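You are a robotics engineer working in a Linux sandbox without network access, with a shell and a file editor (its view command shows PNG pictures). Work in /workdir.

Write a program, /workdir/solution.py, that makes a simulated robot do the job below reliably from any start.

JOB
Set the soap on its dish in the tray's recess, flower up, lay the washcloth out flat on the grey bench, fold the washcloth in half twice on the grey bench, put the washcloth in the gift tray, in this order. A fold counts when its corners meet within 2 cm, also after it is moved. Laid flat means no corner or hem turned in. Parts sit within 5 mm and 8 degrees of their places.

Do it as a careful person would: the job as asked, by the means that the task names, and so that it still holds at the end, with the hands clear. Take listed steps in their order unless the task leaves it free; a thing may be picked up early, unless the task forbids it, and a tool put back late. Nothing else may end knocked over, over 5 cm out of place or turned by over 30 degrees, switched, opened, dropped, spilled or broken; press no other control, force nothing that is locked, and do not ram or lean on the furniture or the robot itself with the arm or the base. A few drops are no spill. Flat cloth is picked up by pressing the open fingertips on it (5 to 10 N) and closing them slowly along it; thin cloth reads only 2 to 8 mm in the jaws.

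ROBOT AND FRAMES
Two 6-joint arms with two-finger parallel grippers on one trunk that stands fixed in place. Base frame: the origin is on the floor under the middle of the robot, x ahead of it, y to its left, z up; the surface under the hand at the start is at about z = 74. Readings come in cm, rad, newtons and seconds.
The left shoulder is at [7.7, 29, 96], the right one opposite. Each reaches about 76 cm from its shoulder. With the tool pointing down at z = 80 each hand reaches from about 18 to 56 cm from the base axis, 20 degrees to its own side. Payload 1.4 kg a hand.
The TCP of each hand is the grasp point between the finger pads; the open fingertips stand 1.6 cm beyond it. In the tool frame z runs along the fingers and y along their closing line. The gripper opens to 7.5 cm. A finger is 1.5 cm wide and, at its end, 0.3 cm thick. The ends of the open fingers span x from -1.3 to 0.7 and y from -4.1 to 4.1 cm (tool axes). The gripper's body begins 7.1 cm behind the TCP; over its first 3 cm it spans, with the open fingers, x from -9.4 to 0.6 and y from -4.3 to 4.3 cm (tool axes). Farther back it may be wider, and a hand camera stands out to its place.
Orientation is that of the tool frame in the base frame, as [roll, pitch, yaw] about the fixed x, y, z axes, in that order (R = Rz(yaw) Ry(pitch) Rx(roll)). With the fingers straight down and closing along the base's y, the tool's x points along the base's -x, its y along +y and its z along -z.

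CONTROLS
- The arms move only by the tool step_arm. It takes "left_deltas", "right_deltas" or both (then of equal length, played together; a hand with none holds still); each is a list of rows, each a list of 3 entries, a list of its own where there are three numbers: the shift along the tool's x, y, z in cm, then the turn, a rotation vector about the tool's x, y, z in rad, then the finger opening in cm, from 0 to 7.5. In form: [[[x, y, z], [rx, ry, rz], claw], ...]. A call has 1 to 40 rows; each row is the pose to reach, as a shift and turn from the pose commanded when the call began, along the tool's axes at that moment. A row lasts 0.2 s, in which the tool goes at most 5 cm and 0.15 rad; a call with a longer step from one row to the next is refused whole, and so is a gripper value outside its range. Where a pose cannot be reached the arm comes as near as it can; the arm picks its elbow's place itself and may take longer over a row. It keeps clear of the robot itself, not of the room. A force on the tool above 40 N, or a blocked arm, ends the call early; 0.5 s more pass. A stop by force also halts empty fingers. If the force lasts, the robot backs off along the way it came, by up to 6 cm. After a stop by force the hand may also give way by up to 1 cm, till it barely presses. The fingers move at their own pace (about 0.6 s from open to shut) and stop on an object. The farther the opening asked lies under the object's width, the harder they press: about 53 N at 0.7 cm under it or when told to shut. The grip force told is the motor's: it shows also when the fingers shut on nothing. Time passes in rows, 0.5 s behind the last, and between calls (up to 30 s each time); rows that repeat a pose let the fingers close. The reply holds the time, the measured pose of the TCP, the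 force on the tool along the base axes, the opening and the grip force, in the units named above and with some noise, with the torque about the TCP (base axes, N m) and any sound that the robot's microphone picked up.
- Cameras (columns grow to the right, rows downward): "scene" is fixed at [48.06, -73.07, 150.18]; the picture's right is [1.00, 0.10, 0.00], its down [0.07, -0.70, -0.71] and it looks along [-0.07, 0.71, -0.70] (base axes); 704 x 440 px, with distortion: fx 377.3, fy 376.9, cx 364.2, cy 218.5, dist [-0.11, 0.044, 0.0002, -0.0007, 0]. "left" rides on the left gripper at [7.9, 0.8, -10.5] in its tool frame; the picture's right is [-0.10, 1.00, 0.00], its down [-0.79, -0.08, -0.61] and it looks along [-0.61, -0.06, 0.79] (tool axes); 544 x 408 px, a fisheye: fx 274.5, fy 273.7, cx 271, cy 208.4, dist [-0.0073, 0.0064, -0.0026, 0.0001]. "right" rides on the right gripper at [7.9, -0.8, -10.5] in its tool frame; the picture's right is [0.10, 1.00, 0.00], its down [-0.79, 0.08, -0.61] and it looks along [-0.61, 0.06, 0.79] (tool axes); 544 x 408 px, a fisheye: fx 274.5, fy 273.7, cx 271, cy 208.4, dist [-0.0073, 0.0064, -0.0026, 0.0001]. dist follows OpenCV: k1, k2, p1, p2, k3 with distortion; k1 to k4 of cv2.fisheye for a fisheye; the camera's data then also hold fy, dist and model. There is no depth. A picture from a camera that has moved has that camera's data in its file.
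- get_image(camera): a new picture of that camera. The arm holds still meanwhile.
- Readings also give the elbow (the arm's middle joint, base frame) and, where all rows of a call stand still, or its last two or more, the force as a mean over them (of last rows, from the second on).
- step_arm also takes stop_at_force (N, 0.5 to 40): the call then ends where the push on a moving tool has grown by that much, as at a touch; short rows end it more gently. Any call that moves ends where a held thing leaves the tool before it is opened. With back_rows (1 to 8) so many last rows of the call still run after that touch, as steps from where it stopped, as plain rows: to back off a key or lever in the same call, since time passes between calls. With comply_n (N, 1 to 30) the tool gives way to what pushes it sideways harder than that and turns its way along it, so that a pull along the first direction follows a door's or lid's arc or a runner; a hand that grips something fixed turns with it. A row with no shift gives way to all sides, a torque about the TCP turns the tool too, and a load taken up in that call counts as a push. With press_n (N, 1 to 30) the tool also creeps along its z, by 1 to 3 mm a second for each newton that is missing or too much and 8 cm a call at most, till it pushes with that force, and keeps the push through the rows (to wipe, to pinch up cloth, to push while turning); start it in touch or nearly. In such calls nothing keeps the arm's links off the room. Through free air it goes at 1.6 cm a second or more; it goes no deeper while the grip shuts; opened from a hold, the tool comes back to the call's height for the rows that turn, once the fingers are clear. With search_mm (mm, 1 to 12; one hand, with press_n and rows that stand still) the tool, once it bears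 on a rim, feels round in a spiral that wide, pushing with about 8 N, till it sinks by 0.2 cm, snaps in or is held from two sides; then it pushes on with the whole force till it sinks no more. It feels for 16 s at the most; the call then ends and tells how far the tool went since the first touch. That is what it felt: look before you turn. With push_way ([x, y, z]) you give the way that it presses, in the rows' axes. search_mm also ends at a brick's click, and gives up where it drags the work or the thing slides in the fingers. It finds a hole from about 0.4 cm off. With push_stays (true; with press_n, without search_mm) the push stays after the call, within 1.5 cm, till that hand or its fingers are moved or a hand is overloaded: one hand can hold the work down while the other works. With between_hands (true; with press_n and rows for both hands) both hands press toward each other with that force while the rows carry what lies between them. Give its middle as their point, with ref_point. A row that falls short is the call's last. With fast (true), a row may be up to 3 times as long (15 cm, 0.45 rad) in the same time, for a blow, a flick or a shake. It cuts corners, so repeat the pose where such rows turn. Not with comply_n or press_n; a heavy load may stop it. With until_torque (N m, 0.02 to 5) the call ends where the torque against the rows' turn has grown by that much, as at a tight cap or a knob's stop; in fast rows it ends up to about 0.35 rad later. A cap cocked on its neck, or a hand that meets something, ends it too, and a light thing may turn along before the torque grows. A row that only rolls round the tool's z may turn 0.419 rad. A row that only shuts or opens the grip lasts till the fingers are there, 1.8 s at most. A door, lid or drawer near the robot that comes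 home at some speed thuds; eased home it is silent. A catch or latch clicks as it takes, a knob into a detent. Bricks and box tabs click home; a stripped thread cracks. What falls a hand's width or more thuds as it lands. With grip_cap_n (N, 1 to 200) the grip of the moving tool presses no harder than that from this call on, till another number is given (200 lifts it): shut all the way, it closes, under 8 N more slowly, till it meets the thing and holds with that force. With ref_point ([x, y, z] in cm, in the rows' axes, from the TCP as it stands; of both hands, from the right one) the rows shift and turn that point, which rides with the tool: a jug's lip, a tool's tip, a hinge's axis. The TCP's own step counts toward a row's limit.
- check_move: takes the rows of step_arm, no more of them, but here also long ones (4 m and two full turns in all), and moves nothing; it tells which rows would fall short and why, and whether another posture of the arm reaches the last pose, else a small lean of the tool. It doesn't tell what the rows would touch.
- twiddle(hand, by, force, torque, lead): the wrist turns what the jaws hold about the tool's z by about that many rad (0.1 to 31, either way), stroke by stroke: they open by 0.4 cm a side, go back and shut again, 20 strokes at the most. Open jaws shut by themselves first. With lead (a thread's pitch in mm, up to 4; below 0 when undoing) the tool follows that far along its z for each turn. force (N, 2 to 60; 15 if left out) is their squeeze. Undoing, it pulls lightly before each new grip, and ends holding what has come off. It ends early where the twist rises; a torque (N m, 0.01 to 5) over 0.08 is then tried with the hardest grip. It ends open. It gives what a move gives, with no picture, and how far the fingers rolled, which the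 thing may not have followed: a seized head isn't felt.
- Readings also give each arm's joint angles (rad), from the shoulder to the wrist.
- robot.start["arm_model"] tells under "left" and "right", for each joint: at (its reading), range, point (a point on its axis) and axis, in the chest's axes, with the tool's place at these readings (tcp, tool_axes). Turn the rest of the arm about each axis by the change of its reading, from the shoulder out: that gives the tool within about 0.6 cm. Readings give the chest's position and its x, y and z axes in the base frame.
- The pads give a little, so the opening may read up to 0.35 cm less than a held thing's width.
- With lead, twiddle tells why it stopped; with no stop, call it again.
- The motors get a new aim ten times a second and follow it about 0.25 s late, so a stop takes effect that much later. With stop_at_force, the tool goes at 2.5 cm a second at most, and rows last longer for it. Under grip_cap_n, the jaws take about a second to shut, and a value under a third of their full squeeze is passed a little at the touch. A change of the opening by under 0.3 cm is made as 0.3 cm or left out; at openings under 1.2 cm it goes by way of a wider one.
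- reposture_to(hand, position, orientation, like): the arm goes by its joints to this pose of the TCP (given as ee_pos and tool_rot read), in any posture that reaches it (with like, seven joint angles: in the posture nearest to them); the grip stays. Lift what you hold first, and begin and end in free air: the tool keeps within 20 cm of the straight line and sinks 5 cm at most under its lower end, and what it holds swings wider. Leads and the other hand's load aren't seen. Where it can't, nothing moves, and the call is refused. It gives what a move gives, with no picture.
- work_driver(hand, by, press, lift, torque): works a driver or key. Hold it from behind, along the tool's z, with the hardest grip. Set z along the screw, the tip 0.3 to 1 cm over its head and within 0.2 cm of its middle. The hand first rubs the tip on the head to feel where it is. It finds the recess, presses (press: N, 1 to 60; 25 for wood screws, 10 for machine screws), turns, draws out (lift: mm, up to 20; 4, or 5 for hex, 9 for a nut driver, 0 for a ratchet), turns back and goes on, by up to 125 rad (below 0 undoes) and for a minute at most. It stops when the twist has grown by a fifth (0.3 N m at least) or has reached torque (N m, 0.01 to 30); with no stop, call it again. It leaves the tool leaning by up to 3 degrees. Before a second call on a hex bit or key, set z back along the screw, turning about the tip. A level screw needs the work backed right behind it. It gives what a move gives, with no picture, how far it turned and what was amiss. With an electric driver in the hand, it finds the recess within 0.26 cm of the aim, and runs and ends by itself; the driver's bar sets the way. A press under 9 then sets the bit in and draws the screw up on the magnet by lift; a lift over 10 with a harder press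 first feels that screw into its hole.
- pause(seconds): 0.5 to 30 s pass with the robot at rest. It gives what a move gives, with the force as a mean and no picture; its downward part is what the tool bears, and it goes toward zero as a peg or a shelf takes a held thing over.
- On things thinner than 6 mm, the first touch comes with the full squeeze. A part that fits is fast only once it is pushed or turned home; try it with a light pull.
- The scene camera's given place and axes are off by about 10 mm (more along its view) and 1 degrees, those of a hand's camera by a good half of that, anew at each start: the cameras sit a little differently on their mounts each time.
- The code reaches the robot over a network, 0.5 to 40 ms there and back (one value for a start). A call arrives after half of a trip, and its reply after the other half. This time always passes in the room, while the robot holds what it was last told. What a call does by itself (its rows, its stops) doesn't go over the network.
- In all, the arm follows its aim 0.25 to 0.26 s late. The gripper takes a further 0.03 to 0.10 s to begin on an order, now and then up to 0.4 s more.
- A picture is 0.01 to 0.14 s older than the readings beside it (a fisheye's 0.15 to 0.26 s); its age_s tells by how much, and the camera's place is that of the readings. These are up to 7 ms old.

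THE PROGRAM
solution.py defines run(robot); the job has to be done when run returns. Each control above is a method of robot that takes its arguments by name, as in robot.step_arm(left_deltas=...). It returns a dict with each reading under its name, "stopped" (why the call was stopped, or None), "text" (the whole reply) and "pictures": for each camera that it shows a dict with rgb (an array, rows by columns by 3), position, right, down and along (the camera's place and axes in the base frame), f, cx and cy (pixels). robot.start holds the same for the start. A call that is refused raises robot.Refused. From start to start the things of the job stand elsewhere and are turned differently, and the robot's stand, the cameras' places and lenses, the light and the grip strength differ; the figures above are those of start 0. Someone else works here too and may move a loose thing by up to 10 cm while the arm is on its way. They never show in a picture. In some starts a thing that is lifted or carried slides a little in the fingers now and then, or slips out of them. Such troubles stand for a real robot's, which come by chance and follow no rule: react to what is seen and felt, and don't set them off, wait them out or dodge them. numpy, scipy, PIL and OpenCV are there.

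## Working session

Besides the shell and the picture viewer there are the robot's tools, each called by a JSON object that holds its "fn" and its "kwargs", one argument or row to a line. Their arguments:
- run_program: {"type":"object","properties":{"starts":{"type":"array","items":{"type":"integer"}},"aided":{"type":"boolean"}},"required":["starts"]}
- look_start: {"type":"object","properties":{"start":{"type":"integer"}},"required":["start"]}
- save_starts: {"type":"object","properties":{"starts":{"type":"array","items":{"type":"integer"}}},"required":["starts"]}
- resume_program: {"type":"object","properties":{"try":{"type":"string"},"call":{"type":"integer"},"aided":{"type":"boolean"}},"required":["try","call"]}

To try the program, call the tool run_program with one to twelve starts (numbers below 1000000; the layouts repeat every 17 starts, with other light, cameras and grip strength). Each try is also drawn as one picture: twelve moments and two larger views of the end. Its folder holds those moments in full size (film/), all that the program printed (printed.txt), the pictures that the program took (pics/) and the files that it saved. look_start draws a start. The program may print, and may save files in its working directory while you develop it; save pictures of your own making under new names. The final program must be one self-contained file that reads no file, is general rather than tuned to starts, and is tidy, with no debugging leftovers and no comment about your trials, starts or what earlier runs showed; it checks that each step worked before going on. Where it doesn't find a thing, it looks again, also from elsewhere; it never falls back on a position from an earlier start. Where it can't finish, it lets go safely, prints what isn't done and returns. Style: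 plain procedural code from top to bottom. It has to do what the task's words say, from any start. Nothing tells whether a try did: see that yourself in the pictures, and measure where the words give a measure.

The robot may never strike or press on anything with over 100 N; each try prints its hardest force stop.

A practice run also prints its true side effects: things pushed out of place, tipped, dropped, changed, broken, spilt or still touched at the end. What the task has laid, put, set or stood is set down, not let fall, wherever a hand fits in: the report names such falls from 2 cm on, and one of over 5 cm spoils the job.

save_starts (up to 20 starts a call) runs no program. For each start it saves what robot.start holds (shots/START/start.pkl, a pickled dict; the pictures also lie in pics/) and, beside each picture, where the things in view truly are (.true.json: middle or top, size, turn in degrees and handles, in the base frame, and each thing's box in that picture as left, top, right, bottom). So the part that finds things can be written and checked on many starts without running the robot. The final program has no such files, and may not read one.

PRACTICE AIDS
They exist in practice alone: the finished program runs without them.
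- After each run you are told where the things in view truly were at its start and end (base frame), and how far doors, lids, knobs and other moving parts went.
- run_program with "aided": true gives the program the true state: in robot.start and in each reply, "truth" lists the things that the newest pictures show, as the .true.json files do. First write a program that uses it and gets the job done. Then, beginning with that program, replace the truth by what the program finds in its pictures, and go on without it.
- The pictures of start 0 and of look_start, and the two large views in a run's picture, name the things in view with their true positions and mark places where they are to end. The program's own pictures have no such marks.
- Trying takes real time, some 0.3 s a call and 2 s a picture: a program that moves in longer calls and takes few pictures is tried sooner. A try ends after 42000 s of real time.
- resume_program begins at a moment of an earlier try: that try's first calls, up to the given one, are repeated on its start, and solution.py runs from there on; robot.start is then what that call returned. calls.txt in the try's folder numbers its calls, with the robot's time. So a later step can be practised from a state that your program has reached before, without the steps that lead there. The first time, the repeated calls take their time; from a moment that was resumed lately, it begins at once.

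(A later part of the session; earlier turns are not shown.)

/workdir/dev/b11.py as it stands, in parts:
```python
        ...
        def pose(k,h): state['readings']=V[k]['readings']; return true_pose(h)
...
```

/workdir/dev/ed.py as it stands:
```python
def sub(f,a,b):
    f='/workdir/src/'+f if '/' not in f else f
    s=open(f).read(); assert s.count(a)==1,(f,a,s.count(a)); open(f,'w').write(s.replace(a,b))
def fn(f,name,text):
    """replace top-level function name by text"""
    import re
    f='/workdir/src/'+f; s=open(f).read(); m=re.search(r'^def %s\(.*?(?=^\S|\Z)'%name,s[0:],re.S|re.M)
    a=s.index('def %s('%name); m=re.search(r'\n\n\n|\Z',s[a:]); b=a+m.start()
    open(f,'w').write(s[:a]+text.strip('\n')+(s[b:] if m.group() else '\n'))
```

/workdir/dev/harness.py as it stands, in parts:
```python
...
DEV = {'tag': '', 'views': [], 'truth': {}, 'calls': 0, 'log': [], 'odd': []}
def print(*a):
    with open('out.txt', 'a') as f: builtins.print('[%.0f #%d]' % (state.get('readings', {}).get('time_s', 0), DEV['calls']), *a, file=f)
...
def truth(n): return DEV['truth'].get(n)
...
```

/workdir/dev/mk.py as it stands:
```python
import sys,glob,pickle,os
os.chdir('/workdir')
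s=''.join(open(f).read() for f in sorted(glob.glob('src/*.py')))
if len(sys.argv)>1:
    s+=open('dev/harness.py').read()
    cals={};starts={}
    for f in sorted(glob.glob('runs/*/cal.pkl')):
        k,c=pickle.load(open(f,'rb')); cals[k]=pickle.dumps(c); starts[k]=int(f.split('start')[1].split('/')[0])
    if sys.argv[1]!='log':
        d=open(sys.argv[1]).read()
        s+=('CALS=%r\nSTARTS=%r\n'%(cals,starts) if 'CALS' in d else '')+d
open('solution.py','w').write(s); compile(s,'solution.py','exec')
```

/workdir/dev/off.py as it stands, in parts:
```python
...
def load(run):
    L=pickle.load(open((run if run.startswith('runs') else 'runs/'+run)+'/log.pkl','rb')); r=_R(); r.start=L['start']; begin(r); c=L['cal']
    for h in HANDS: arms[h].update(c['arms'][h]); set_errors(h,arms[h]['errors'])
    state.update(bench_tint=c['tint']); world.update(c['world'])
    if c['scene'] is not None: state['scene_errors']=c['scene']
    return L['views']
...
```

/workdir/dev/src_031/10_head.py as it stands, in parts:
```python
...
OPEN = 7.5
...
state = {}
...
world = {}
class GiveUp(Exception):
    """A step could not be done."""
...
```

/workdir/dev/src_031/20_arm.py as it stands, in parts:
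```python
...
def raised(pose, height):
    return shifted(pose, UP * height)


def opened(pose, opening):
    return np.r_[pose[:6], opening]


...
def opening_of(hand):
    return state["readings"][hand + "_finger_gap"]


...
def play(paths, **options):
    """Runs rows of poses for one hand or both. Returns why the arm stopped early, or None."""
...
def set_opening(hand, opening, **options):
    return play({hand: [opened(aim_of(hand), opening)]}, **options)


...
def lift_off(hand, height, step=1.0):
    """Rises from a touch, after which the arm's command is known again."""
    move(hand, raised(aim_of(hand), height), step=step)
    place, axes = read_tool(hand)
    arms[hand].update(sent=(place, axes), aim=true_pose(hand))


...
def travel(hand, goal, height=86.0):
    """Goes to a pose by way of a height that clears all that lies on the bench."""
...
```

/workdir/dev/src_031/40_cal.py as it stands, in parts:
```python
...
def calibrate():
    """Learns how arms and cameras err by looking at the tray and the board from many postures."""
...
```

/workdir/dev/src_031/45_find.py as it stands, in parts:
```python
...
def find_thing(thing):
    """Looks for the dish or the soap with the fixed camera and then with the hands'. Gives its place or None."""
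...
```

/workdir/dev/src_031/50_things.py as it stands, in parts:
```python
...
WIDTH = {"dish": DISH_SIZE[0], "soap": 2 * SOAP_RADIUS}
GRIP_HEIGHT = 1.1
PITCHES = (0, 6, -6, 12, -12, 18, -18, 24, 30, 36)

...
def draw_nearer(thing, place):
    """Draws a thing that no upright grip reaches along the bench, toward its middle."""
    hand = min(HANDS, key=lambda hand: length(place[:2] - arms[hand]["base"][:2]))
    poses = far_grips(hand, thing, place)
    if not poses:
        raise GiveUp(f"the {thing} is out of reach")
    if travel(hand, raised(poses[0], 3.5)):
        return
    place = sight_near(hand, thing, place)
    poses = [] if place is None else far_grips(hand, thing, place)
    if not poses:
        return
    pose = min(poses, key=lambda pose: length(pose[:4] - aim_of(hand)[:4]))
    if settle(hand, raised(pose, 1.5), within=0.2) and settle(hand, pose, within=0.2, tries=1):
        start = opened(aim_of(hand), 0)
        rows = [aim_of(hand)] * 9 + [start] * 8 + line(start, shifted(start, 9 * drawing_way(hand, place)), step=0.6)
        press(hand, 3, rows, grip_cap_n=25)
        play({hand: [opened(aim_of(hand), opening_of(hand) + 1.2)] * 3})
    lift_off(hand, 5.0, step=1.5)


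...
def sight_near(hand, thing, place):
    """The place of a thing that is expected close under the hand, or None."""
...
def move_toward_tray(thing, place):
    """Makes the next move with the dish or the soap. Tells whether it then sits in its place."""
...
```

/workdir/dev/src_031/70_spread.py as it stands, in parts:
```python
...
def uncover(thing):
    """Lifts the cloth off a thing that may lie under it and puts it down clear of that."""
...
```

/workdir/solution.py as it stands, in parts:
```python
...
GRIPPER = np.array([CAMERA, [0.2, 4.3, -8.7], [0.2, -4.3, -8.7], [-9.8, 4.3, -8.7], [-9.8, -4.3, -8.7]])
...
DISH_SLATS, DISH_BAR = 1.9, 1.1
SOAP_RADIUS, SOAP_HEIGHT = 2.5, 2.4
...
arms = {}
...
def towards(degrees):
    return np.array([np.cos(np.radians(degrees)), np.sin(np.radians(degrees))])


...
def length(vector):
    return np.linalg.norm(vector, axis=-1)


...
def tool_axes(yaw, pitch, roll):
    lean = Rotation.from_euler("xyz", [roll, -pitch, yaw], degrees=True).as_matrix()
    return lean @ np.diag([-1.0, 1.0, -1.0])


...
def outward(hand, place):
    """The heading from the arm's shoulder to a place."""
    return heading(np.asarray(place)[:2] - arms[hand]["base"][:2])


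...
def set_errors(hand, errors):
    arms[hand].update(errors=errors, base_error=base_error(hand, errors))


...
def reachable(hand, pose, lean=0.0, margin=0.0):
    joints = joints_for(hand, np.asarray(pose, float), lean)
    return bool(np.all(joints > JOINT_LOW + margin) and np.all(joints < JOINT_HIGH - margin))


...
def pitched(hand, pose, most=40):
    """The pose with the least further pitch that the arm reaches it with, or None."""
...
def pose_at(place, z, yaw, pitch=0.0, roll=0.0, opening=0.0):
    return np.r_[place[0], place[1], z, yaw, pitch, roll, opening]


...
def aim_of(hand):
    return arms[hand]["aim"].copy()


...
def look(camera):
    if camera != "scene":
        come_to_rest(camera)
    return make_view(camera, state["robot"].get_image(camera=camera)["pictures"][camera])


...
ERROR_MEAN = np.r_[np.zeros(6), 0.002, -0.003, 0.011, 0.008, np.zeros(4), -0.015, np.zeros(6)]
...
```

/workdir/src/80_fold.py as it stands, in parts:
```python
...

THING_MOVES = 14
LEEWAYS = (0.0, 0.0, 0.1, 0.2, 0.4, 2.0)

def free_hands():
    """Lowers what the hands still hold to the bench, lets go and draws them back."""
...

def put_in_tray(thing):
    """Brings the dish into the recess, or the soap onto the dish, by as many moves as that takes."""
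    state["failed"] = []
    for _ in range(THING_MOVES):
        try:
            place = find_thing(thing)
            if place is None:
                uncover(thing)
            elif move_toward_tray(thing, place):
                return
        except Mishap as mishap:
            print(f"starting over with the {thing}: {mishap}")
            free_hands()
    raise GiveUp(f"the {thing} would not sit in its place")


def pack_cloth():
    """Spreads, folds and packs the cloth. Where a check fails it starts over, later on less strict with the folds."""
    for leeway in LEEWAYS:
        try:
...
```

View /workdir/runs/031_start314/film.png

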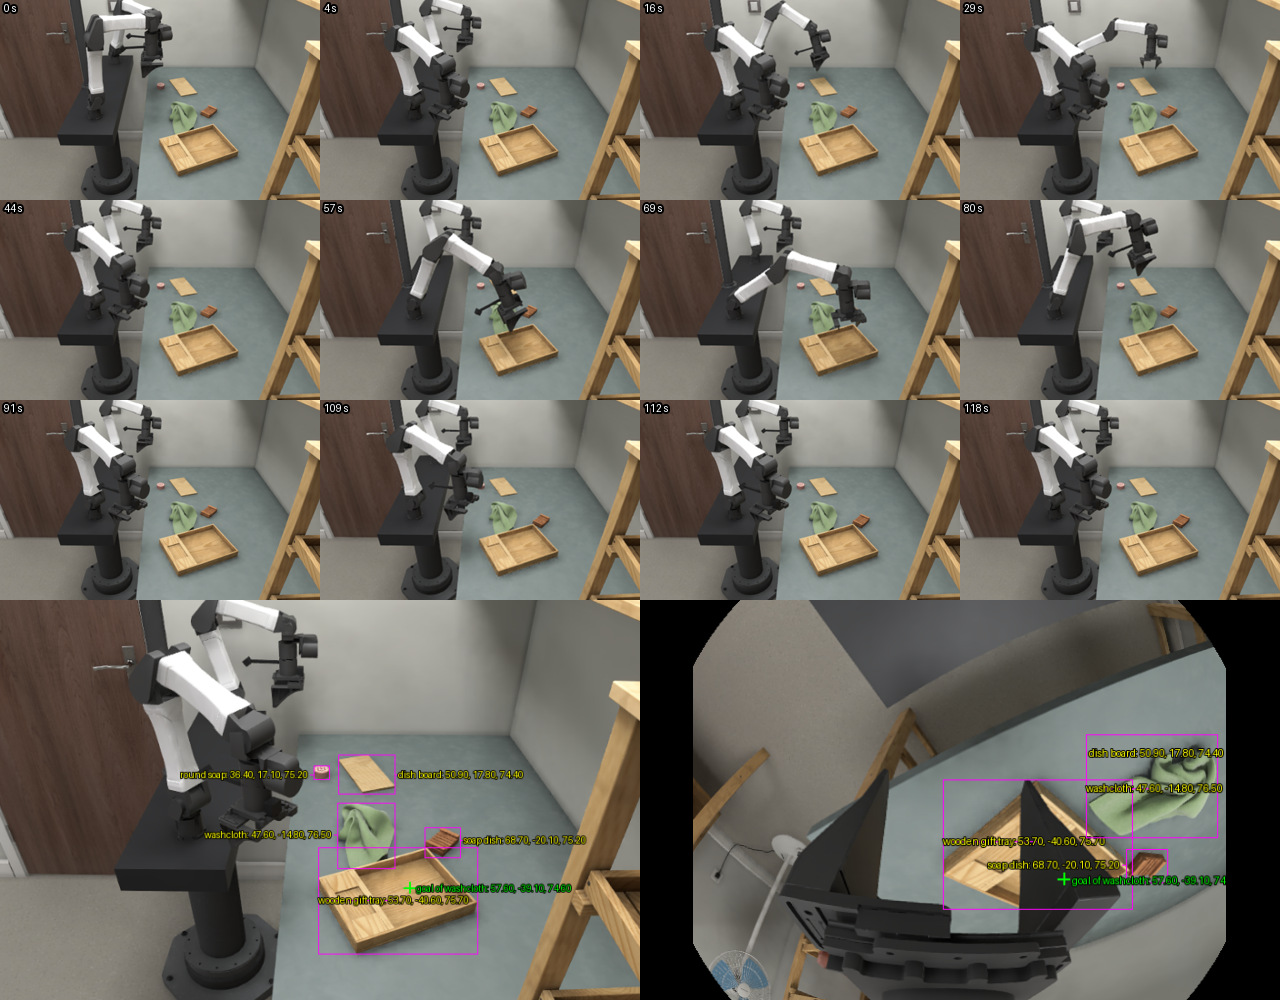

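```bash
cd /workdir; for r in 015_start2 022_start14; do awk '/^def draw_nearer/,/^def holds/' runs/$r/solution.py; done; sed -n '/^def find_thing/,$p' src/45_find.py; cat > /tmp/t4.py <<'E'
import sys; sys.path.insert(0,'/workdir/dev')
from off import *
V=load('025_start102'); set_errors('right',ERROR_MEAN); b=arms['right']['base']; print(b)
for yaw,pitch,roll in [(0,0,0),(0,20,0),(0,30,0),(0,40,0),(0,46,0),(0,52,0),(0,60,0),(90,0,40),(90,0,-40),(90,0,50),(90,0,-50),(90,0,60),(90,0,-60),(90,0,70),(90,0,-70)]:
    ok=[d for d in np.arange(40,80,.5) if reachable('right',pose_at(b[:2]+[d,0],76,yaw,pitch,roll),margin=.02)]
    print(yaw,pitch,roll,max(ok,default=0),(GRIPPER@tool_axes(yaw,pitch,roll).T)[:,2].min().round(1))
for run in sorted(glob.glob('runs/02[458]_*')):
    V=load(run); last={}; out=[]
    for e in V:
        for n in ('soap dish','round soap','wooden gift tray','dish board'):
            t=e['truth'].get(n)
            if t:
                c=np.array(t['centre'])
                if n in last and length(c[:2]-last[n][:2])>3 and not re.search('in_hand|set_|seated',e['who']): out.append(f"{n} {last[n][:2]}->{c[:2]} #{e['call']} {e['who'][-18:]}")
                last[n]=c
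    if out: print(run[5:],out)
E
sed -i '1s/import sys/import sys,re/' /tmp/t4.py; python3 /tmp/t4.py | cut -c1-330
```

```text
def draw_nearer(thing, place):
    """Pulls a thing that no grip reaches toward the robot, with the fingertips pressed on top of it."""
    hand = min(HANDS, key=lambda hand: length(place[:2] - arms[hand]["base"][:2]))
    out = outward(hand, place)
    ways = [-towards(out + turn) for turn in (0, 15, -15, 30, -30, 45, -45)]
    room = world["room"] if world["board"] is None else np.minimum(
        world["room"], np.abs(beyond_box(MAP, world["board"], BOARD_SIZE)))
    way = max(ways, key=lambda way: min(on_map(room, [place[:2] + 9 * way])[0], 6.0))
    top = place[2] + (DISH_SLATS if thing == "dish" else SOAP_HEIGHT)
    pose = pitched(hand, np.r_[place[:2], top + 1.2, out, 0, 0, 2.0], most=50)
    if pose is None:
        raise GiveUp(f"the {thing} is out of reach")
    if travel(hand, raised(pose, 3)) or not settle(hand, pose, within=0.3):
        return
    start = aim_of(hand)
    press(hand, 6, [start] * 8 + line(start, start + np.r_[9 * way, np.zeros(5)], step=0.6))
    lift_off(hand, 5.0, step=2.0)


def holds(hand, thing):
def draw_nearer(thing, place):
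    """Draws a thing that no grip reaches toward the bench's middle, with the fingertips pressed on top of it."""
    hand = min(HANDS, key=lambda hand: length(place[:2] - arms[hand]["base"][:2]))
    out = outward(hand, place)
    middle = np.array([max(world["front"] + 9, 36), 8 * SIDE[hand]])
    ways = [towards(heading(middle - place[:2]) + turn) for turn in sorted(range(-75, 76, 15), key=abs)]
    room = world["room"] if world["board"] is None else np.minimum(
        world["room"], np.abs(beyond_box(MAP, world["board"], BOARD_SIZE)))
    room = np.minimum(room, MAP[..., 0] - world["front"])

    def merit(way):
        past_tray = beyond_box(place[:2] + np.outer([3, 6, 9], way), world["tray"], TRAY_SIZE).min()
        return min(on_map(room, [place[:2] + 9 * way])[0], 6.0) + 3 * min(past_tray, 3.0) + way @ ways[0]

    way = max(ways, key=merit)
    top = place[2] + (DISH_SLATS if thing == "dish" else SOAP_HEIGHT)
    pose = pitched(hand, np.r_[place[:2], top + 1.2, out, 0, 0, 2.0], most=50)
    if pose is None:
        raise GiveUp(f"the {thing} is out of reach")
    if travel(hand, raised(pose, 3)) or not settle(hand, pose, within=0.3):
        return
    start = aim_of(hand)
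    press(hand, 6, [start] * 8 + line(start, shifted(start, 9 * way), step=0.6))
    lift_off(hand, 5.0, step=2.0)


def holds(hand, thing):
def find_thing(thing):
    """Looks for the dish or the soap with the fixed camera and then with the hands'. Gives its place or None."""
    park(*HANDS)
    place = spot_thing(check_boxes(), thing)
    for hand in HANDS:
        for pose in lookouts(hand):
            if place is None:
                move(hand, pose)
                place = spot_thing(look(hand), thing)
        park(hand)
    return place


def shows_flower(view, soap):
    """Whether the soap's upper face has a pattern of light and dark."""
    patch = make_grid((-1.7, -1.7), (1.7, 1.7), 0.1)
    face = top_view(view, view["gray"], soap[:2] + patch, soap[2] + SOAP_HEIGHT)[length(patch) < 1.7]
    return np.nanpercentile(face, 10) < 0.8 * np.nanpercentile(face, 90)
[  6. -30.  96.]
0 0 0 45.5 8.7
0 20 0 55.0 8.1
0 30 0 59.5 6.7
0 40 0 64.0 4.4
0 46 0 66.5 3.0
0 52 0 68.5 1.5
0 60 0 71.0 -0.4
90 0 40 0 3.9
90 0 -40 68.0 3.9
90 0 50 0 2.3
90 0 -50 71.0 2.3
90 0 60 0 0.6
90 0 -60 73.0 0.6
90 0 70 0 -1.1
90 0 -70 74.5 -1.1
024_start0 ['soap dish [54.  34.5]->[51.2 27.1] #18 find_thing']
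024_start10 ['soap dish [29.  -8.6]->[29.7 -1.7] #27 pick_up']
024_start14 ['soap dish [63.9  6.8]->[56.9  7.1] #16 find_thing']
024_start6 ['round soap [40.2 -2.3]->[39.9 -7.9] #40 pick_up']
024_start8 ['soap dish [ 63.4 -11.6]->[61.  -3.5] #16 find_thing', 'soap dish [61.  -3.5]->[54.4  0.1] #32 find_thing']
024_start9 ['soap dish [43.1 32.7]->[42.9 27.3] #17 find_thing', 'soap dish [42.9 27.3]->[44.5 29.9] #21 pick_up']
025_start108 ['soap dish [40.2  8.6]->[45.3 -4.7] #79 find_thing']
025_start110 ['soap dish [ 63.4 -11.6]->[61.  -3.2] #75 find_thing', 'soap dish [61.  -3.2]->[54.3  0.3] #91 find_thing']
025_start116 ['soap dish [63.9  6.8]->[56.8  7.3] #73 find_thing']
028_start105 ['soap dish [30.4 -1.4]->[32.6 -7.9] #105 find_thing']
028_start203 ['round soap [37.6 16.2]->[30.  19.3] #120 pick_up']
028_start206 ['soap dish [24.8 25.7]->[26.8 31.6] #73 pick_up']
028_start218 ['soap dish [63.9  6.8]->[56.5  7.3] #78 find_thing', 'round soap [34.2 -3.4]->[34.6 -6.5] #157 find_thing']
028_start225 ['soap dish [34.8 17. ]->[32.7  8.5] #69 pick_up', 'soap dish [36.1 -4.1]->[ 37. -14.] #144 find_thing']
028_start229 ['soap dish [ 63.4 -11.6]->[61.  -3.4] #78 find_thing', 'soap dish [61.  -3.4]->[54.5  0.2] #97 find_thing']
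028_start230 ['soap dish [43.1 32.7]->[44.5 30. ] #68 pick_up']
```

```bash
cd /workdir; cat dev/d9.py; cat > /tmp/e4.py <<'E'
import sys; sys.path.insert(0,'/workdir/dev')
from ed import *
sub('50_things.py','3 * min(past_tray, 3.0)','3 * min(past_tray, 4.5)')
sub('50_things.py','''def draw_nearer(thing, place):''','''def top_touches(hand, thing, place):
    """Leaning poses with the fingertips just over a thing's top, by which it is drawn where no grip reaches."""
    out = outward(hand, place)
    z = place[2] + (DISH_SLATS if thing == "dish" else SOAP_HEIGHT) + 1.0
    poses = [pitched(hand, pose_at(place[:2] - short * towards(out), z, out, opening=2.4), most=50)
             for short in (0.5, 1.0, 1.5)]
    return [pose for pose in poses if pose is not None][:1]


def draw_nearer(thing, place):''')
sub('50_things.py','''    poses = far_grips(hand, thing, place)
    if not poses:
        raise''','''    poses = far_grips(hand, thing, place) or top_touches(hand, thing, place)
    if not poses:
        raise''')
sub('50_things.py','poses = [] if place is None else far_grips(hand, thing, place)','poses = [] if place is None else far_grips(hand, thing, place) or top_touches(hand, thing, place)')
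E
python3 /tmp/e4.py; cat dev/d9.py > dev/d11.py; cat >> dev/d11.py <<'E'
def far_grips(*a): return []
_plan = plan_move
def plan_move(thing, place, goal, spare):
    if thing == 'soap' and place[0] > 56 and not DEV.get('soaped'):
        DEV['soaped'] = True; return None
    return _plan(thing, place, goal, spare)
_draw = draw_nearer
def draw_nearer(thing, place):
    n = 'soap dish' if thing == 'dish' else 'round soap'; a = truth(n)
    _draw(thing, place); p = aim_of('left'), aim_of('right'); look('scene'); b = truth(n)
    print('DRAWN', thing, a['centre'], a['yaw'], '->', b['centre'], b['yaw'], 'tilt', b['tilt'], p)
E
python3 dev/mk.py dev/d11.py
```

```text
def exp(robot):
    calibrate()
    t = truth('wooden gift tray'); print('CAL tray', (world['tray'][:2] - t['centre'][:2]).round(2), round(wrap(world['tray'][3] - t['yaw'], 180), 1), 'front', world['front'], 'scene', state['scene_errors'][:3], np.degrees(state['scene_errors'][3:]))
    put_in_tray('dish'); put_in_tray('soap')
_adjust = adjust
def adjust(views, boxes):
    r = _adjust(views, boxes); print('ADJUST', [(b[0] - p).round(1).tolist() for b, p in zip(boxes, r[0])], (100 * r[1]).round().astype(int)); return r
```

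{"fn": "run_program", "kwargs": {
  "starts": [314,416,422,321,317,433],
  "aided": true
}}

```text
start 314: the program ran to its end; ended at 240 s after 165 calls; force stops 0; side effects: none; picture: runs/032_start314/film.png
truly, at the start (base frame, cm): wooden gift tray middle [53.7, -40.6, 75.7], turned -158.0 degrees; soap dish middle [63.4, -11.6, 75.2], turned -41.0 degrees; round soap middle [36.4, 17.1, 75.2], turned 96.0 degrees; washcloth middle [47.6, -14.8, 76.5], its own corners [[50.6, -9.0, 74.3], [41.8, -14.0, 74.3], [44.0, -30.2, 74.3], [53.5, -8.6, 74.3]], 31% lying open; grey bench top [68.5, -13.5, 74.0], turned -90.0 degrees; gift tray top [57.6, -39.1, 74.6], turned -158.0 degrees; dish board middle [50.9, 17.8, 74.4], turned -72.0 degrees
truly, at the end (base frame, cm): wooden gift tray middle [53.8, -40.8, 75.7], turned -158.0 degrees; soap dish middle [44.3, -44.5, 78.0], turned -158.0 degrees; round soap middle [44.2, -44.6, 79.9], turned 93.0 degrees; washcloth middle [47.6, -14.8, 76.5], its own corners [[50.6, -8.9, 74.3], [41.8, -14.0, 74.3], [44.0, -30.2, 74.3], [53.5, -8.6, 74.3]], 31% lying open; grey bench top [68.5, -13.5, 74.0], turned -90.0 degrees; gift tray top [57.7, -39.2, 74.6], turned -158.0 degrees; dish board middle [50.9, 17.8, 74.4], turned -72.0 degrees

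start 416: the program ran to its end; ended at 283 s after 190 calls; force stops 0; side effects: none; picture: runs/032_start416/film.png
truly, at the start (base frame, cm): wooden gift tray middle [53.7, -40.6, 75.7], turned -158.0 degrees; soap dish middle [63.4, -11.6, 75.2], turned -41.0 degrees; round soap middle [36.4, 17.1, 75.2], turned 96.0 degrees; washcloth middle [47.6, -14.8, 76.5], its own corners [[50.6, -9.0, 74.3], [41.8, -14.0, 74.3], [44.0, -30.2, 74.3], [53.5, -8.6, 74.3]], 31% lying open; grey bench top [68.5, -13.5, 74.0], turned -90.0 degrees; gift tray top [57.6, -39.1, 74.6], turned -158.0 degrees; dish board middle [50.9, 17.8, 74.4], turned -72.0 degrees
truly, at the end (base frame, cm): wooden gift tray middle [53.7, -40.7, 75.7], turned -158.0 degrees; soap dish middle [44.4, -44.6, 78.0], turned -158.0 degrees; round soap middle [44.4, -44.6, 79.9], turned 94.0 degrees; washcloth middle [47.6, -14.8, 76.5], its own corners [[50.6, -9.0, 74.3], [41.8, -14.0, 74.3], [44.0, -30.2, 74.3], [53.5, -8.6, 74.3]], 31% lying open; grey bench top [68.5, -13.5, 74.0], turned -90.0 degrees; gift tray top [57.6, -39.1, 74.6], turned -158.0 degrees; dish board middle [50.9, 17.8, 74.4], turned -72.0 degrees

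start 422: the program ran to its end; ended at 1133 s after 714 calls; force stops 0; side effects: soap dish on the floor; picture: runs/032_start422/film.png
truly, at the start (base frame, cm): wooden gift tray middle [50.7, -36.1, 75.7], turned -172.0 degrees; soap dish middle [63.9, 6.8, 75.2], turned -166.0 degrees; round soap middle [34.2, -3.4, 75.2], turned -62.0 degrees; washcloth middle [47.6, -9.8, 76.5], its own corners [[50.6, -3.9, 74.3], [41.8, -9.0, 74.3], [44.0, -25.2, 74.3], [53.5, -3.6, 74.3]], 31% lying open; grey bench top [68.5, -8.5, 74.0], turned -90.0 degrees; gift tray top [54.9, -35.5, 74.6], turned -172.0 degrees; dish board middle [47.6, 24.5, 74.4], turned -71.0 degrees
truly, at the end (base frame, cm): wooden gift tray middle [50.7, -36.1, 75.7], turned -172.0 degrees; soap dish middle [24.1, 18.2, 2.8], turned 59.0 degrees; round soap middle [33.2, -3.1, 75.2], turned -56.0 degrees; washcloth middle [61.6, -7.4, 75.8], its own corners [[63.1, 1.1, 78.1], [57.4, -10.7, 74.4], [70.7, -4.9, 74.8], [66.4, -13.7, 74.3]], 26% lying open; grey bench top [68.5, -8.5, 74.0], turned -90.0 degrees; gift tray top [54.9, -35.5, 74.6], turned -172.0 degrees; dish board middle [47.6, 24.5, 74.4], turned -71.0 degrees

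start 321: the program ran to its end; ended at 229 s after 162 calls; force stops 0; side effects: none; picture: runs/032_start321/film.png
truly, at the start (base frame, cm): wooden gift tray middle [47.9, -33.1, 75.7], turned 169.0 degrees; soap dish middle [47.6, 32.2, 76.1], turned -29.0 degrees; round soap middle [58.5, -4.0, 75.2], turned 144.0 degrees; washcloth middle [42.6, -4.8, 76.5], its own corners [[45.6, 1.1, 74.3], [36.8, -4.0, 74.3], [39.0, -20.2, 74.3], [48.5, 1.4, 74.3]], 31% lying open; grey bench top [63.5, -3.5, 74.0], turned -90.0 degrees; gift tray top [52.0, -33.9, 74.6], turned 169.0 degrees; dish board middle [45.2, 27.9, 74.4], turned -119.0 degrees
truly, at the end (base frame, cm): wooden gift tray middle [47.9, -33.2, 75.7], turned 169.0 degrees; soap dish middle [37.9, -31.2, 78.0], turned -11.0 degrees; round soap middle [38.0, -31.3, 79.9], turned 148.0 degrees; washcloth middle [42.6, -4.8, 76.5], its own corners [[45.6, 1.1, 74.3], [36.8, -4.0, 74.3], [39.0, -20.2, 74.3], [48.5, 1.4, 74.3]], 31% lying open; grey bench top [63.5, -3.5, 74.0], turned -90.0 degrees; gift tray top [52.0, -34.0, 74.6], turned 169.0 degrees; dish board middle [45.2, 27.9, 74.4], turned -119.0 degrees

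start 317: the program ran to its end; ended at 247 s after 174 calls; force stops 0; side effects: none; picture: runs/032_start317/film.png
truly, at the start (base frame, cm): wooden gift tray middle [47.2, -40.0, 75.7], turned -173.0 degrees; soap dish middle [44.2, 22.0, 76.1], turned -21.0 degrees; round soap middle [58.6, 6.1, 75.2], turned -20.0 degrees; washcloth middle [42.7, -14.8, 76.4], its own corners [[45.6, -8.9, 74.3], [36.8, -14.0, 74.3], [39.0, -30.1, 74.3], [48.7, -8.6, 74.3]], 31% lying open; grey bench top [63.5, -13.5, 74.0], turned -90.0 degrees; gift tray top [51.4, -39.5, 74.6], turned -173.0 degrees; dish board middle [42.4, 17.3, 74.4], turned -111.0 degrees
truly, at the end (base frame, cm): wooden gift tray middle [47.2, -40.0, 75.7], turned -173.0 degrees; soap dish middle [37.1, -41.1, 78.0], turned -173.0 degrees; round soap middle [36.8, -41.4, 79.9], turned -22.0 degrees; washcloth middle [42.7, -14.8, 76.4], its own corners [[45.6, -8.9, 74.3], [36.8, -14.0, 74.3], [39.0, -30.1, 74.3], [48.7, -8.6, 74.3]], 31% lying open; grey bench top [63.5, -13.5, 74.0], turned -90.0 degrees; gift tray top [51.4, -39.5, 74.6], turned -173.0 degrees; dish board middle [42.4, 17.3, 74.4], turned -111.0 degrees

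start 433: the program ran to its end; ended at 265 s after 181 calls; force stops 0; side effects: none; picture: runs/032_start433/film.png
truly, at the start (base frame, cm): wooden gift tray middle [53.7, -40.6, 75.7], turned -158.0 degrees; soap dish middle [63.4, -11.6, 75.2], turned -41.0 degrees; round soap middle [36.4, 17.1, 75.2], turned 96.0 degrees; washcloth middle [47.6, -14.8, 76.5], its own corners [[50.6, -9.0, 74.3], [41.8, -14.0, 74.3], [44.0, -30.2, 74.3], [53.5, -8.6, 74.3]], 31% lying open; grey bench top [68.5, -13.5, 74.0], turned -90.0 degrees; gift tray top [57.6, -39.1, 74.6], turned -158.0 degrees; dish board middle [50.9, 17.8, 74.4], turned -72.0 degrees
truly, at the end (base frame, cm): wooden gift tray middle [53.7, -40.8, 75.7], turned -158.0 degrees; soap dish middle [44.4, -44.7, 78.0], turned -158.0 degrees; round soap middle [44.3, -44.7, 79.9], turned 94.0 degrees; washcloth middle [47.6, -14.8, 76.5], its own corners [[50.6, -9.0, 74.3], [41.8, -14.0, 74.3], [44.0, -30.2, 74.3], [53.5, -8.6, 74.3]], 31% lying open; grey bench top [68.5, -13.5, 74.0], turned -90.0 degrees; gift tray top [57.6, -39.2, 74.6], turned -158.0 degrees; dish board middle [50.9, 17.8, 74.4], turned -72.0 degrees
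```

```bash
cd /workdir; for s in 314 416 321 317 433; do echo == $s; grep -E "DRAWN|STOPPED|ODD|starting|Trace" runs/032_start$s/out.txt | cut -c1-150; done; grep -v ADJUST runs/032_start422/out.txt | head -40 | cut -c1-260
```

```text
== 314
[115 #76] DRAWN dish [63.4, -11.6, 75.2] -41.0 -> [59.1, -4.5, 75.2] -40.0 tilt 0 (array([21. , 32. , 94. ,  0. ,  0. ,  0. ,  7.5]), array([58.4, -4.
== 416
[114 #74] DRAWN dish [63.4, -11.6, 75.2] -41.0 -> [60.6, -2.6, 75.2] -41.0 tilt 0 (array([21. , 32. , 94. ,  0. ,  0. ,  0. ,  7.5]), array([60.1, -3.
[144 #92] DRAWN dish [60.6, -2.6, 75.2] -41.0 -> [52.7, 1.4, 75.2] -41.0 tilt 0 (array([21. , 32. , 94. ,  0. ,  0. ,  0. ,  7.5]), array([52.5, -0.2,
== 321
[190 #131] DRAWN soap [58.5, -4.0, 75.2] 144.0 -> [57.6, -14.1, 75.2] 153.0 tilt 0 (array([21. , 32. , 94. ,  0. ,  0. ,  0. ,  7.5]), array([ 55.2, -
== 317
[204 #142] DRAWN soap [58.6, 6.1, 75.2] -20.0 -> [51.2, 4.6, 75.2] -23.0 tilt 0 (array([ 50.2,   4.5,  80.2, -25. ,  26.1,   0.7,   1.2]), array([ 20.
== 433
[113 #75] DRAWN dish [63.4, -11.6, 75.2] -41.0 -> [60.7, -3.2, 75.2] -42.0 tilt 0 (array([21. , 32. , 94. ,  0. ,  0. ,  0. ,  7.5]), array([59.7, -3.
[143 #93] DRAWN dish [60.7, -3.2, 75.2] -42.0 -> [52.8, 0.9, 75.2] -41.0 tilt 0 (array([21. , 32. , 94. ,  0. ,  0. ,  0. ,  7.5]), array([52.4, -0.2,
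[82 #59] CAL tray [-0.  -0.2] -0.8 front 27.599999999999937 scene [-0.7 -0.2 -0.8] [-0.2  0.3 -0.5]
[93 #66] . plan_move dish None
[117 #75] . draw_nearer dish None
[117 #76] DRAWN dish [63.9, 6.8, 75.2] -166.0 -> [56.0, 6.9, 77.1] 159.0 tilt 9 (array([ 55.5,   7.2,  78. , -22. ,  39.8,   0.5,   3. ]), array([ 20. , -40. ,  92. , -35. ,   0. ,   0. ,   7.5]))
[178 #118] . pinch right True 0.31
[254 #167] . pinch right True 0.59
[324 #214] . pinch right True 0.74
[403 #263] . pinch right True 0.37
[479 #311] . pinch right True 0.19
[557 #360] . pinch right True 0.43
[631 #407] . pinch right True 0.59
[709 #455] . pinch right True 0.5
[776 #502] . pinch right True 0.53
[856 #550] . pinch right False 0.0
[885 #565] . pinch right True 0.43
[960 #612] . pinch right True 0.31
[1048 #662] . pinch right True 0.4
[1119 #708] . pinch right True 0.15
[1133 #714] Traceback (most recent call last):
  File "solution.py", line 2115, in run
    begin(r); exp(r)
              ~~~^^^
  File "solution.py", line 2124, in exp
    put_in_tray('dish'); put_in_tray('soap')
    ~~~~~~~~~~~^^^^^^^^
  File "solution.py", line 1991, in put_in_tray
    raise GiveUp(f"the {thing} would not sit in its place")
<run_path>.GiveUp: the dish would not sit in its place
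```

View /workdir/runs/032_start422/film.png

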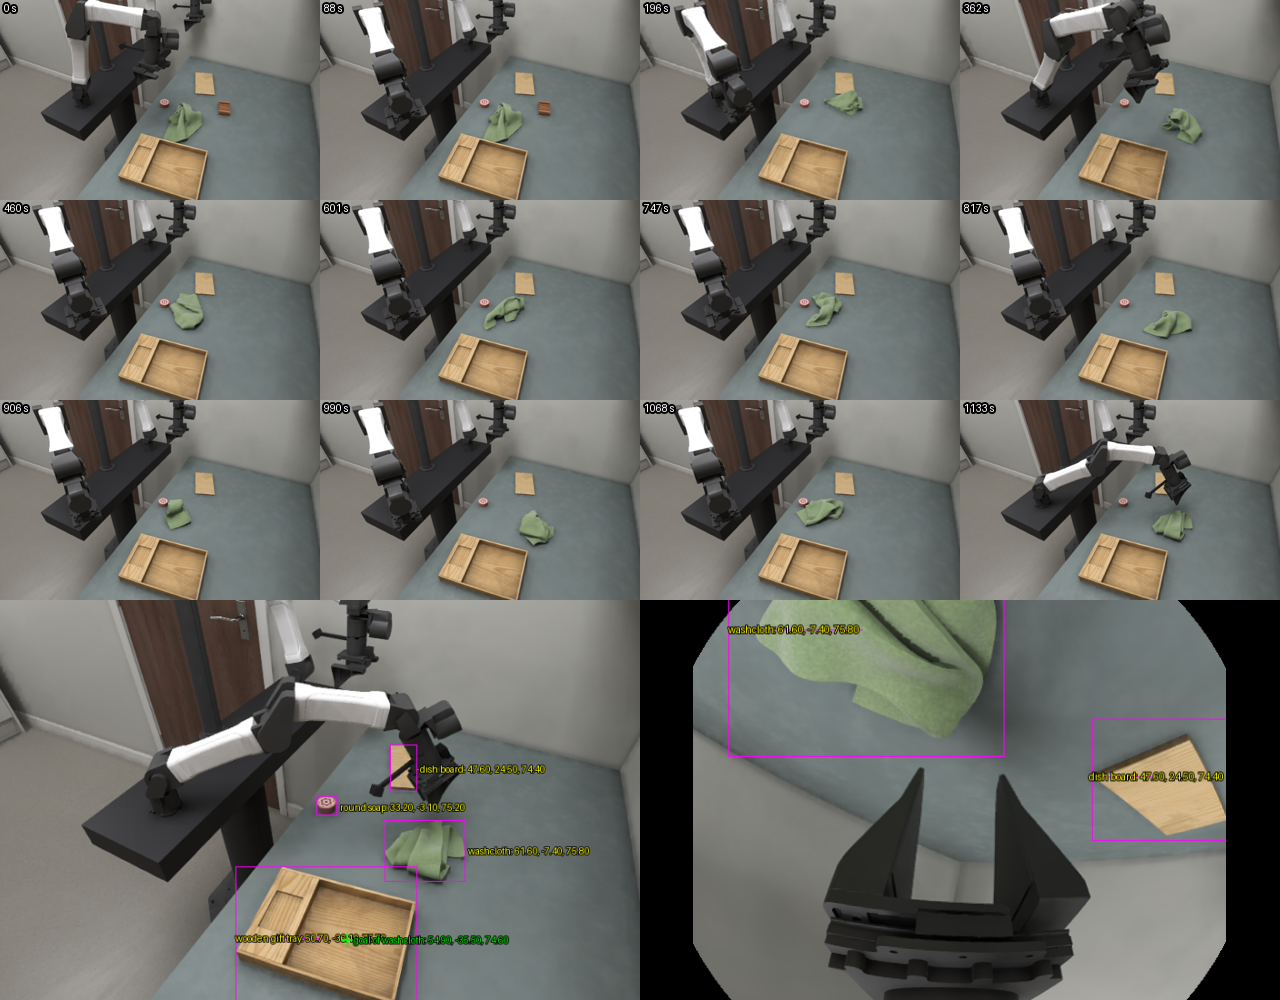

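```bash
cd /workdir; cat > /tmp/e5.py <<'E'
import sys; sys.path.insert(0,'/workdir/dev')
from ed import *
sub('50_things.py','GRIP_HEIGHT = 1.1\n','GRIP_HEIGHT, TOUCH_OPENING = 1.1, 2.0\n')
sub('50_things.py','opening=2.4), most=50)','opening=TOUCH_OPENING), most=50)')
sub('50_things.py','''        start = opened(aim_of(hand), 0)
''','''        gripping = pose[6] > TOUCH_OPENING
        start = opened(aim_of(hand), 0 if gripping else TOUCH_OPENING)
''')
sub('50_things.py','''        play({hand: [opened(aim_of(hand), opening_of(hand) + 1.2)] * 3})
    lift_off(hand, 5.0, step=1.5)
''','''        if gripping:
            play({hand: [opened(aim_of(hand), opening_of(hand) + 1.2)] * 3})
    lift_off(hand, 5.0, step=1.5)
''')
sub('80_fold.py','THING_MOVES = 14\n','THING_MOVES, SEARCHES = 14, 4\n')
fn('80_fold.py','put_in_tray','''
def put_in_tray(thing):
    """Brings the dish into the recess, or the soap onto the dish, by as many moves as that takes."""
    state["failed"], searches = [], 0
    for _ in range(THING_MOVES):
        try:
            place = find_thing(thing)
            if place is None:
                searches += 1
                if searches > SEARCHES:
                    raise GiveUp(f"the {thing} was not found")
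                uncover(thing)
            elif move_toward_tray(thing, place):
                return
        except Mishap as mishap:
            print(f"starting over with the {thing}: {mishap}")
            free_hands()
    raise GiveUp(f"the {thing} would not sit in its place")
''')
E
python3 /tmp/e5.py; sed -n '/^def far_grips/,/^def holds(/p' src/50_things.py
cat dev/d9.py > dev/d11.py; cat >> dev/d11.py <<'E'
_far = far_grips
def far_grips(*a): return _far(*a) if world['tray'][1] < -38.5 else []
_draw = draw_nearer
def draw_nearer(thing, place):
    n = 'soap dish' if thing == 'dish' else 'round soap'; a = truth(n)
    _draw(thing, place); p = aim_of('left'), aim_of('right'); look('scene'); b = truth(n)
    print('DRAWN', thing, a['centre'], a['yaw'], '->', b['centre'], b['yaw'], 'tilt', b['tilt'], p)
    if b['centre'][2] > 75.8: raise GiveUp('lifted')
def exp(robot):
    calibrate(); put_in_tray('dish')
E
python3 dev/mk.py dev/d11.py
```

```text
def far_grips(hand, thing, place):
    """Leaning grips that do for drawing a thing along: across it, or on one of the dish's end bars."""
    out = outward(hand, place)
    yaw = out + wrap(place[3] + 90 - out, 180) * (thing == "dish")
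    poses = [pose_at(place, place[2] + GRIP_HEIGHT + 0.4, yaw, opening=OPEN)]
    for end in (1, -1) if thing == "dish" else ():
        bar = placed(place, [0, end * (DISH_SIZE[1] - DISH_BAR) / 2, DISH_SLATS + 0.9])
        poses.append(pose_at(bar, bar[2], out + wrap(place[3] - out, 180), opening=3.6))
    return sorted((pose for pose in (pitched(hand, pose, most=46) for pose in poses) if pose is not None),
                  key=lambda pose: pose[4])


def top_touches(hand, thing, place):
    """Leaning poses with the fingertips just over a thing's top, by which it is drawn where no grip reaches."""
    out = outward(hand, place)
    z = place[2] + (DISH_SLATS if thing == "dish" else SOAP_HEIGHT) + 1.0
    poses = [pitched(hand, pose_at(place[:2] - short * towards(out), z, out, opening=TOUCH_OPENING), most=50)
             for short in (0.5, 1.0, 1.5)]
    return [pose for pose in poses if pose is not None][:1]


def draw_nearer(thing, place):
    """Draws a thing that no upright grip reaches along the bench, toward its middle."""
    hand = min(HANDS, key=lambda hand: length(place[:2] - arms[hand]["base"][:2]))
    poses = far_grips(hand, thing, place) or top_touches(hand, thing, place)
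    if not poses:
        raise GiveUp(f"the {thing} is out of reach")
    if travel(hand, raised(poses[0], 3.5)):
        return
    place = sight_near(hand, thing, place)
    poses = [] if place is None else far_grips(hand, thing, place) or top_touches(hand, thing, place)
    if not poses:
        return
    pose = min(poses, key=lambda pose: length(pose[:4] - aim_of(hand)[:4]))
    if settle(hand, raised(pose, 1.5), within=0.2) and settle(hand, pose, within=0.2, tries=1):
        gripping = pose[6] > TOUCH_OPENING
        start = opened(aim_of(hand), 0 if gripping else TOUCH_OPENING)
        rows = [aim_of(hand)] * 9 + [start] * 8 + line(start, shifted(start, 9 * drawing_way(hand, place)), step=0.6)
        press(hand, 3, rows, grip_cap_n=25)
        if gripping:
            play({hand: [opened(aim_of(hand), opening_of(hand) + 1.2)] * 3})
    lift_off(hand, 5.0, step=1.5)


def holds(hand, thing):
```

```bash
cd /workdir; python3 - <<'E'
import sys; sys.path.insert(0,'/workdir/dev')
from ed import *
sub('50_things.py','''    lift_off(hand, 5.0, step=1.5)
''','''    lift_off(hand, 5.0, step=1.5)
    set_opening(hand, OPEN)
''')
sub('50_things.py','''    if travel(hand, raised(poses[0], 3.5)):
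        return
    place = sight_near(hand, thing, place)
    poses = [] if place is None else far_grips(hand, thing, place) or top_touches(hand, thing, place)
''','''    if travel(hand, opened(raised(poses[0], 3.5), max(poses[0][6], 3.6))):
        return
    place = sight_near(hand, thing, place)
    poses = [] if place is None else far_grips(hand, thing, place) or top_touches(hand, thing, place)
''')
E
python3 dev/mk.py dev/d11.py
```

```text
(no output)
```

{"fn": "run_program", "kwargs": {
  "starts": [314,422,439,456,473,490],
  "aided": true
}}

```text
start 314: the program ran to its end; ended at 174 s after 112 calls; force stops 0; side effects: none; picture: runs/033_start314/film.png
truly, at the start (base frame, cm): wooden gift tray middle [53.7, -40.6, 75.7], turned -158.0 degrees; soap dish middle [63.4, -11.6, 75.2], turned -41.0 degrees; round soap middle [36.4, 17.1, 75.2], turned 96.0 degrees; washcloth middle [47.6, -14.8, 76.5], its own corners [[50.6, -9.0, 74.3], [41.8, -14.0, 74.3], [44.0, -30.2, 74.3], [53.5, -8.6, 74.3]], 31% lying open; grey bench top [68.5, -13.5, 74.0], turned -90.0 degrees; gift tray top [57.6, -39.1, 74.6], turned -158.0 degrees; dish board middle [50.9, 17.8, 74.4], turned -72.0 degrees
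truly, at the end (base frame, cm): wooden gift tray middle [53.9, -40.7, 75.7], turned -158.0 degrees; soap dish middle [44.4, -44.4, 78.0], turned -158.0 degrees; round soap middle [36.4, 17.1, 75.2], turned 96.0 degrees; washcloth middle [47.6, -14.7, 76.4], its own corners [[50.6, -9.0, 74.3], [41.8, -14.0, 74.3], [44.0, -30.2, 74.3], [53.5, -8.7, 74.3]], 31% lying open; grey bench top [68.5, -13.5, 74.0], turned -90.0 degrees; gift tray top [57.8, -39.1, 74.6], turned -158.0 degrees; dish board middle [50.9, 17.8, 74.4], turned -72.0 degrees

start 422: the program ran to its end; ended at 269 s after 187 calls; force stops 0; side effects: none; picture: runs/033_start422/film.png
truly, at the start (base frame, cm): wooden gift tray middle [50.7, -36.1, 75.7], turned -172.0 degrees; soap dish middle [63.9, 6.8, 75.2], turned -166.0 degrees; round soap middle [34.2, -3.4, 75.2], turned -62.0 degrees; washcloth middle [47.6, -9.8, 76.5], its own corners [[50.6, -3.9, 74.3], [41.8, -9.0, 74.3], [44.0, -25.2, 74.3], [53.5, -3.6, 74.3]], 31% lying open; grey bench top [68.5, -8.5, 74.0], turned -90.0 degrees; gift tray top [54.9, -35.5, 74.6], turned -172.0 degrees; dish board middle [47.6, 24.5, 74.4], turned -71.0 degrees
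truly, at the end (base frame, cm): wooden gift tray middle [50.7, -36.1, 75.7], turned -172.0 degrees; soap dish middle [40.6, -37.2, 78.0], turned -173.0 degrees; round soap middle [34.2, -3.4, 75.2], turned -62.0 degrees; washcloth middle [47.6, -9.8, 76.5], its own corners [[50.6, -3.9, 74.3], [41.8, -9.0, 74.3], [44.0, -25.2, 74.3], [53.5, -3.6, 74.3]], 31% lying open; grey bench top [68.5, -8.5, 74.0], turned -90.0 degrees; gift tray top [54.9, -35.5, 74.6], turned -172.0 degrees; dish board middle [47.6, 24.5, 74.4], turned -71.0 degrees

start 439: the program ran to its end; ended at 221 s after 150 calls; force stops 0; side effects: none; picture: runs/033_start439/film.png
truly, at the start (base frame, cm): wooden gift tray middle [50.7, -36.1, 75.7], turned -172.0 degrees; soap dish middle [63.9, 6.8, 75.2], turned -166.0 degrees; round soap middle [34.2, -3.4, 75.2], turned -62.0 degrees; washcloth middle [47.6, -9.8, 76.5], its own corners [[50.6, -3.9, 74.3], [41.8, -9.0, 74.3], [44.0, -25.2, 74.3], [53.5, -3.6, 74.3]], 31% lying open; grey bench top [68.5, -8.5, 74.0], turned -90.0 degrees; gift tray top [54.9, -35.5, 74.6], turned -172.0 degrees; dish board middle [47.6, 24.5, 74.4], turned -71.0 degrees
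truly, at the end (base frame, cm): wooden gift tray middle [50.7, -36.1, 75.7], turned -172.0 degrees; soap dish middle [40.6, -37.3, 78.0], turned -172.0 degrees; round soap middle [34.2, -3.4, 75.2], turned -62.0 degrees; washcloth middle [47.6, -9.8, 76.5], its own corners [[50.6, -3.9, 74.3], [41.8, -9.0, 74.3], [44.0, -25.2, 74.3], [53.5, -3.6, 74.3]], 31% lying open; grey bench top [68.5, -8.5, 74.0], turned -90.0 degrees; gift tray top [54.9, -35.5, 74.6], turned -172.0 degrees; dish board middle [47.6, 24.5, 74.4], turned -71.0 degrees

start 456: the program ran to its end; ended at 188 s after 127 calls; force stops 0; side effects: none; picture: runs/033_start456/film.png
truly, at the start (base frame, cm): wooden gift tray middle [50.7, -36.1, 75.7], turned -172.0 degrees; soap dish middle [63.9, 6.8, 75.2], turned -166.0 degrees; round soap middle [34.2, -3.4, 75.2], turned -62.0 degrees; washcloth middle [47.6, -9.8, 76.5], its own corners [[50.6, -3.9, 74.3], [41.8, -9.0, 74.3], [44.0, -25.2, 74.3], [53.5, -3.6, 74.3]], 31% lying open; grey bench top [68.5, -8.5, 74.0], turned -90.0 degrees; gift tray top [54.9, -35.5, 74.6], turned -172.0 degrees; dish board middle [47.6, 24.5, 74.4], turned -71.0 degrees
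truly, at the end (base frame, cm): wooden gift tray middle [50.6, -35.8, 75.7], turned -173.0 degrees; soap dish middle [40.3, -37.0, 78.0], turned -173.0 degrees; round soap middle [34.2, -3.4, 75.2], turned -62.0 degrees; washcloth middle [48.0, -9.6, 76.1], its own corners [[50.6, -3.9, 74.3], [41.8, -9.0, 74.3], [44.0, -25.3, 74.3], [53.6, -4.1, 74.3]], 33% lying open; grey bench top [68.5, -8.5, 74.0], turned -90.0 degrees; gift tray top [54.7, -35.3, 74.6], turned -173.0 degrees; dish board middle [47.6, 24.5, 74.4], turned -71.0 degrees

start 473: the program ran to its end; ended at 221 s after 153 calls; force stops 0; side effects: none; picture: runs/033_start473/film.png
truly, at the start (base frame, cm): wooden gift tray middle [50.7, -36.1, 75.7], turned -172.0 degrees; soap dish middle [63.9, 6.8, 75.2], turned -166.0 degrees; round soap middle [34.2, -3.4, 75.2], turned -62.0 degrees; washcloth middle [47.6, -9.8, 76.5], its own corners [[50.6, -3.9, 74.3], [41.8, -9.0, 74.3], [44.0, -25.2, 74.3], [53.5, -3.6, 74.3]], 31% lying open; grey bench top [68.5, -8.5, 74.0], turned -90.0 degrees; gift tray top [54.9, -35.5, 74.6], turned -172.0 degrees; dish board middle [47.6, 24.5, 74.4], turned -71.0 degrees
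truly, at the end (base frame, cm): wooden gift tray middle [50.7, -36.1, 75.7], turned -172.0 degrees; soap dish middle [40.7, -37.2, 78.0], turned -172.0 degrees; round soap middle [34.2, -3.4, 75.2], turned -62.0 degrees; washcloth middle [47.6, -9.8, 76.5], its own corners [[50.6, -3.9, 74.3], [41.8, -9.0, 74.3], [44.0, -25.2, 74.3], [53.5, -3.6, 74.3]], 31% lying open; grey bench top [68.5, -8.5, 74.0], turned -90.0 degrees; gift tray top [54.9, -35.5, 74.6], turned -172.0 degrees; dish board middle [47.6, 24.5, 74.4], turned -71.0 degrees

start 490: the program ran to its end; ended at 282 s after 197 calls; force stops 0; side effects: none; picture: runs/033_start490/film.png
truly, at the start (base frame, cm): wooden gift tray middle [50.7, -36.1, 75.7], turned -172.0 degrees; soap dish middle [63.9, 6.8, 75.2], turned -166.0 degrees; round soap middle [34.2, -3.4, 75.2], turned -62.0 degrees; washcloth middle [47.6, -9.8, 76.5], its own corners [[50.6, -3.9, 74.3], [41.8, -9.0, 74.3], [44.0, -25.2, 74.3], [53.5, -3.6, 74.3]], 31% lying open; grey bench top [68.5, -8.5, 74.0], turned -90.0 degrees; gift tray top [54.9, -35.5, 74.6], turned -172.0 degrees; dish board middle [47.6, 24.5, 74.4], turned -71.0 degrees
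truly, at the end (base frame, cm): wooden gift tray middle [50.3, -36.1, 75.7], turned -173.0 degrees; soap dish middle [40.2, -37.2, 78.0], turned -173.0 degrees; round soap middle [34.2, -3.4, 75.2], turned -62.0 degrees; washcloth middle [47.6, -9.8, 76.5], its own corners [[50.6, -3.9, 74.3], [41.8, -9.0, 74.3], [44.0, -25.2, 74.3], [53.5, -3.6, 74.3]], 31% lying open; grey bench top [68.5, -8.5, 74.0], turned -90.0 degrees; gift tray top [54.4, -35.6, 74.6], turned -173.0 degrees; dish board middle [47.6, 24.5, 74.4], turned -71.0 degrees
```

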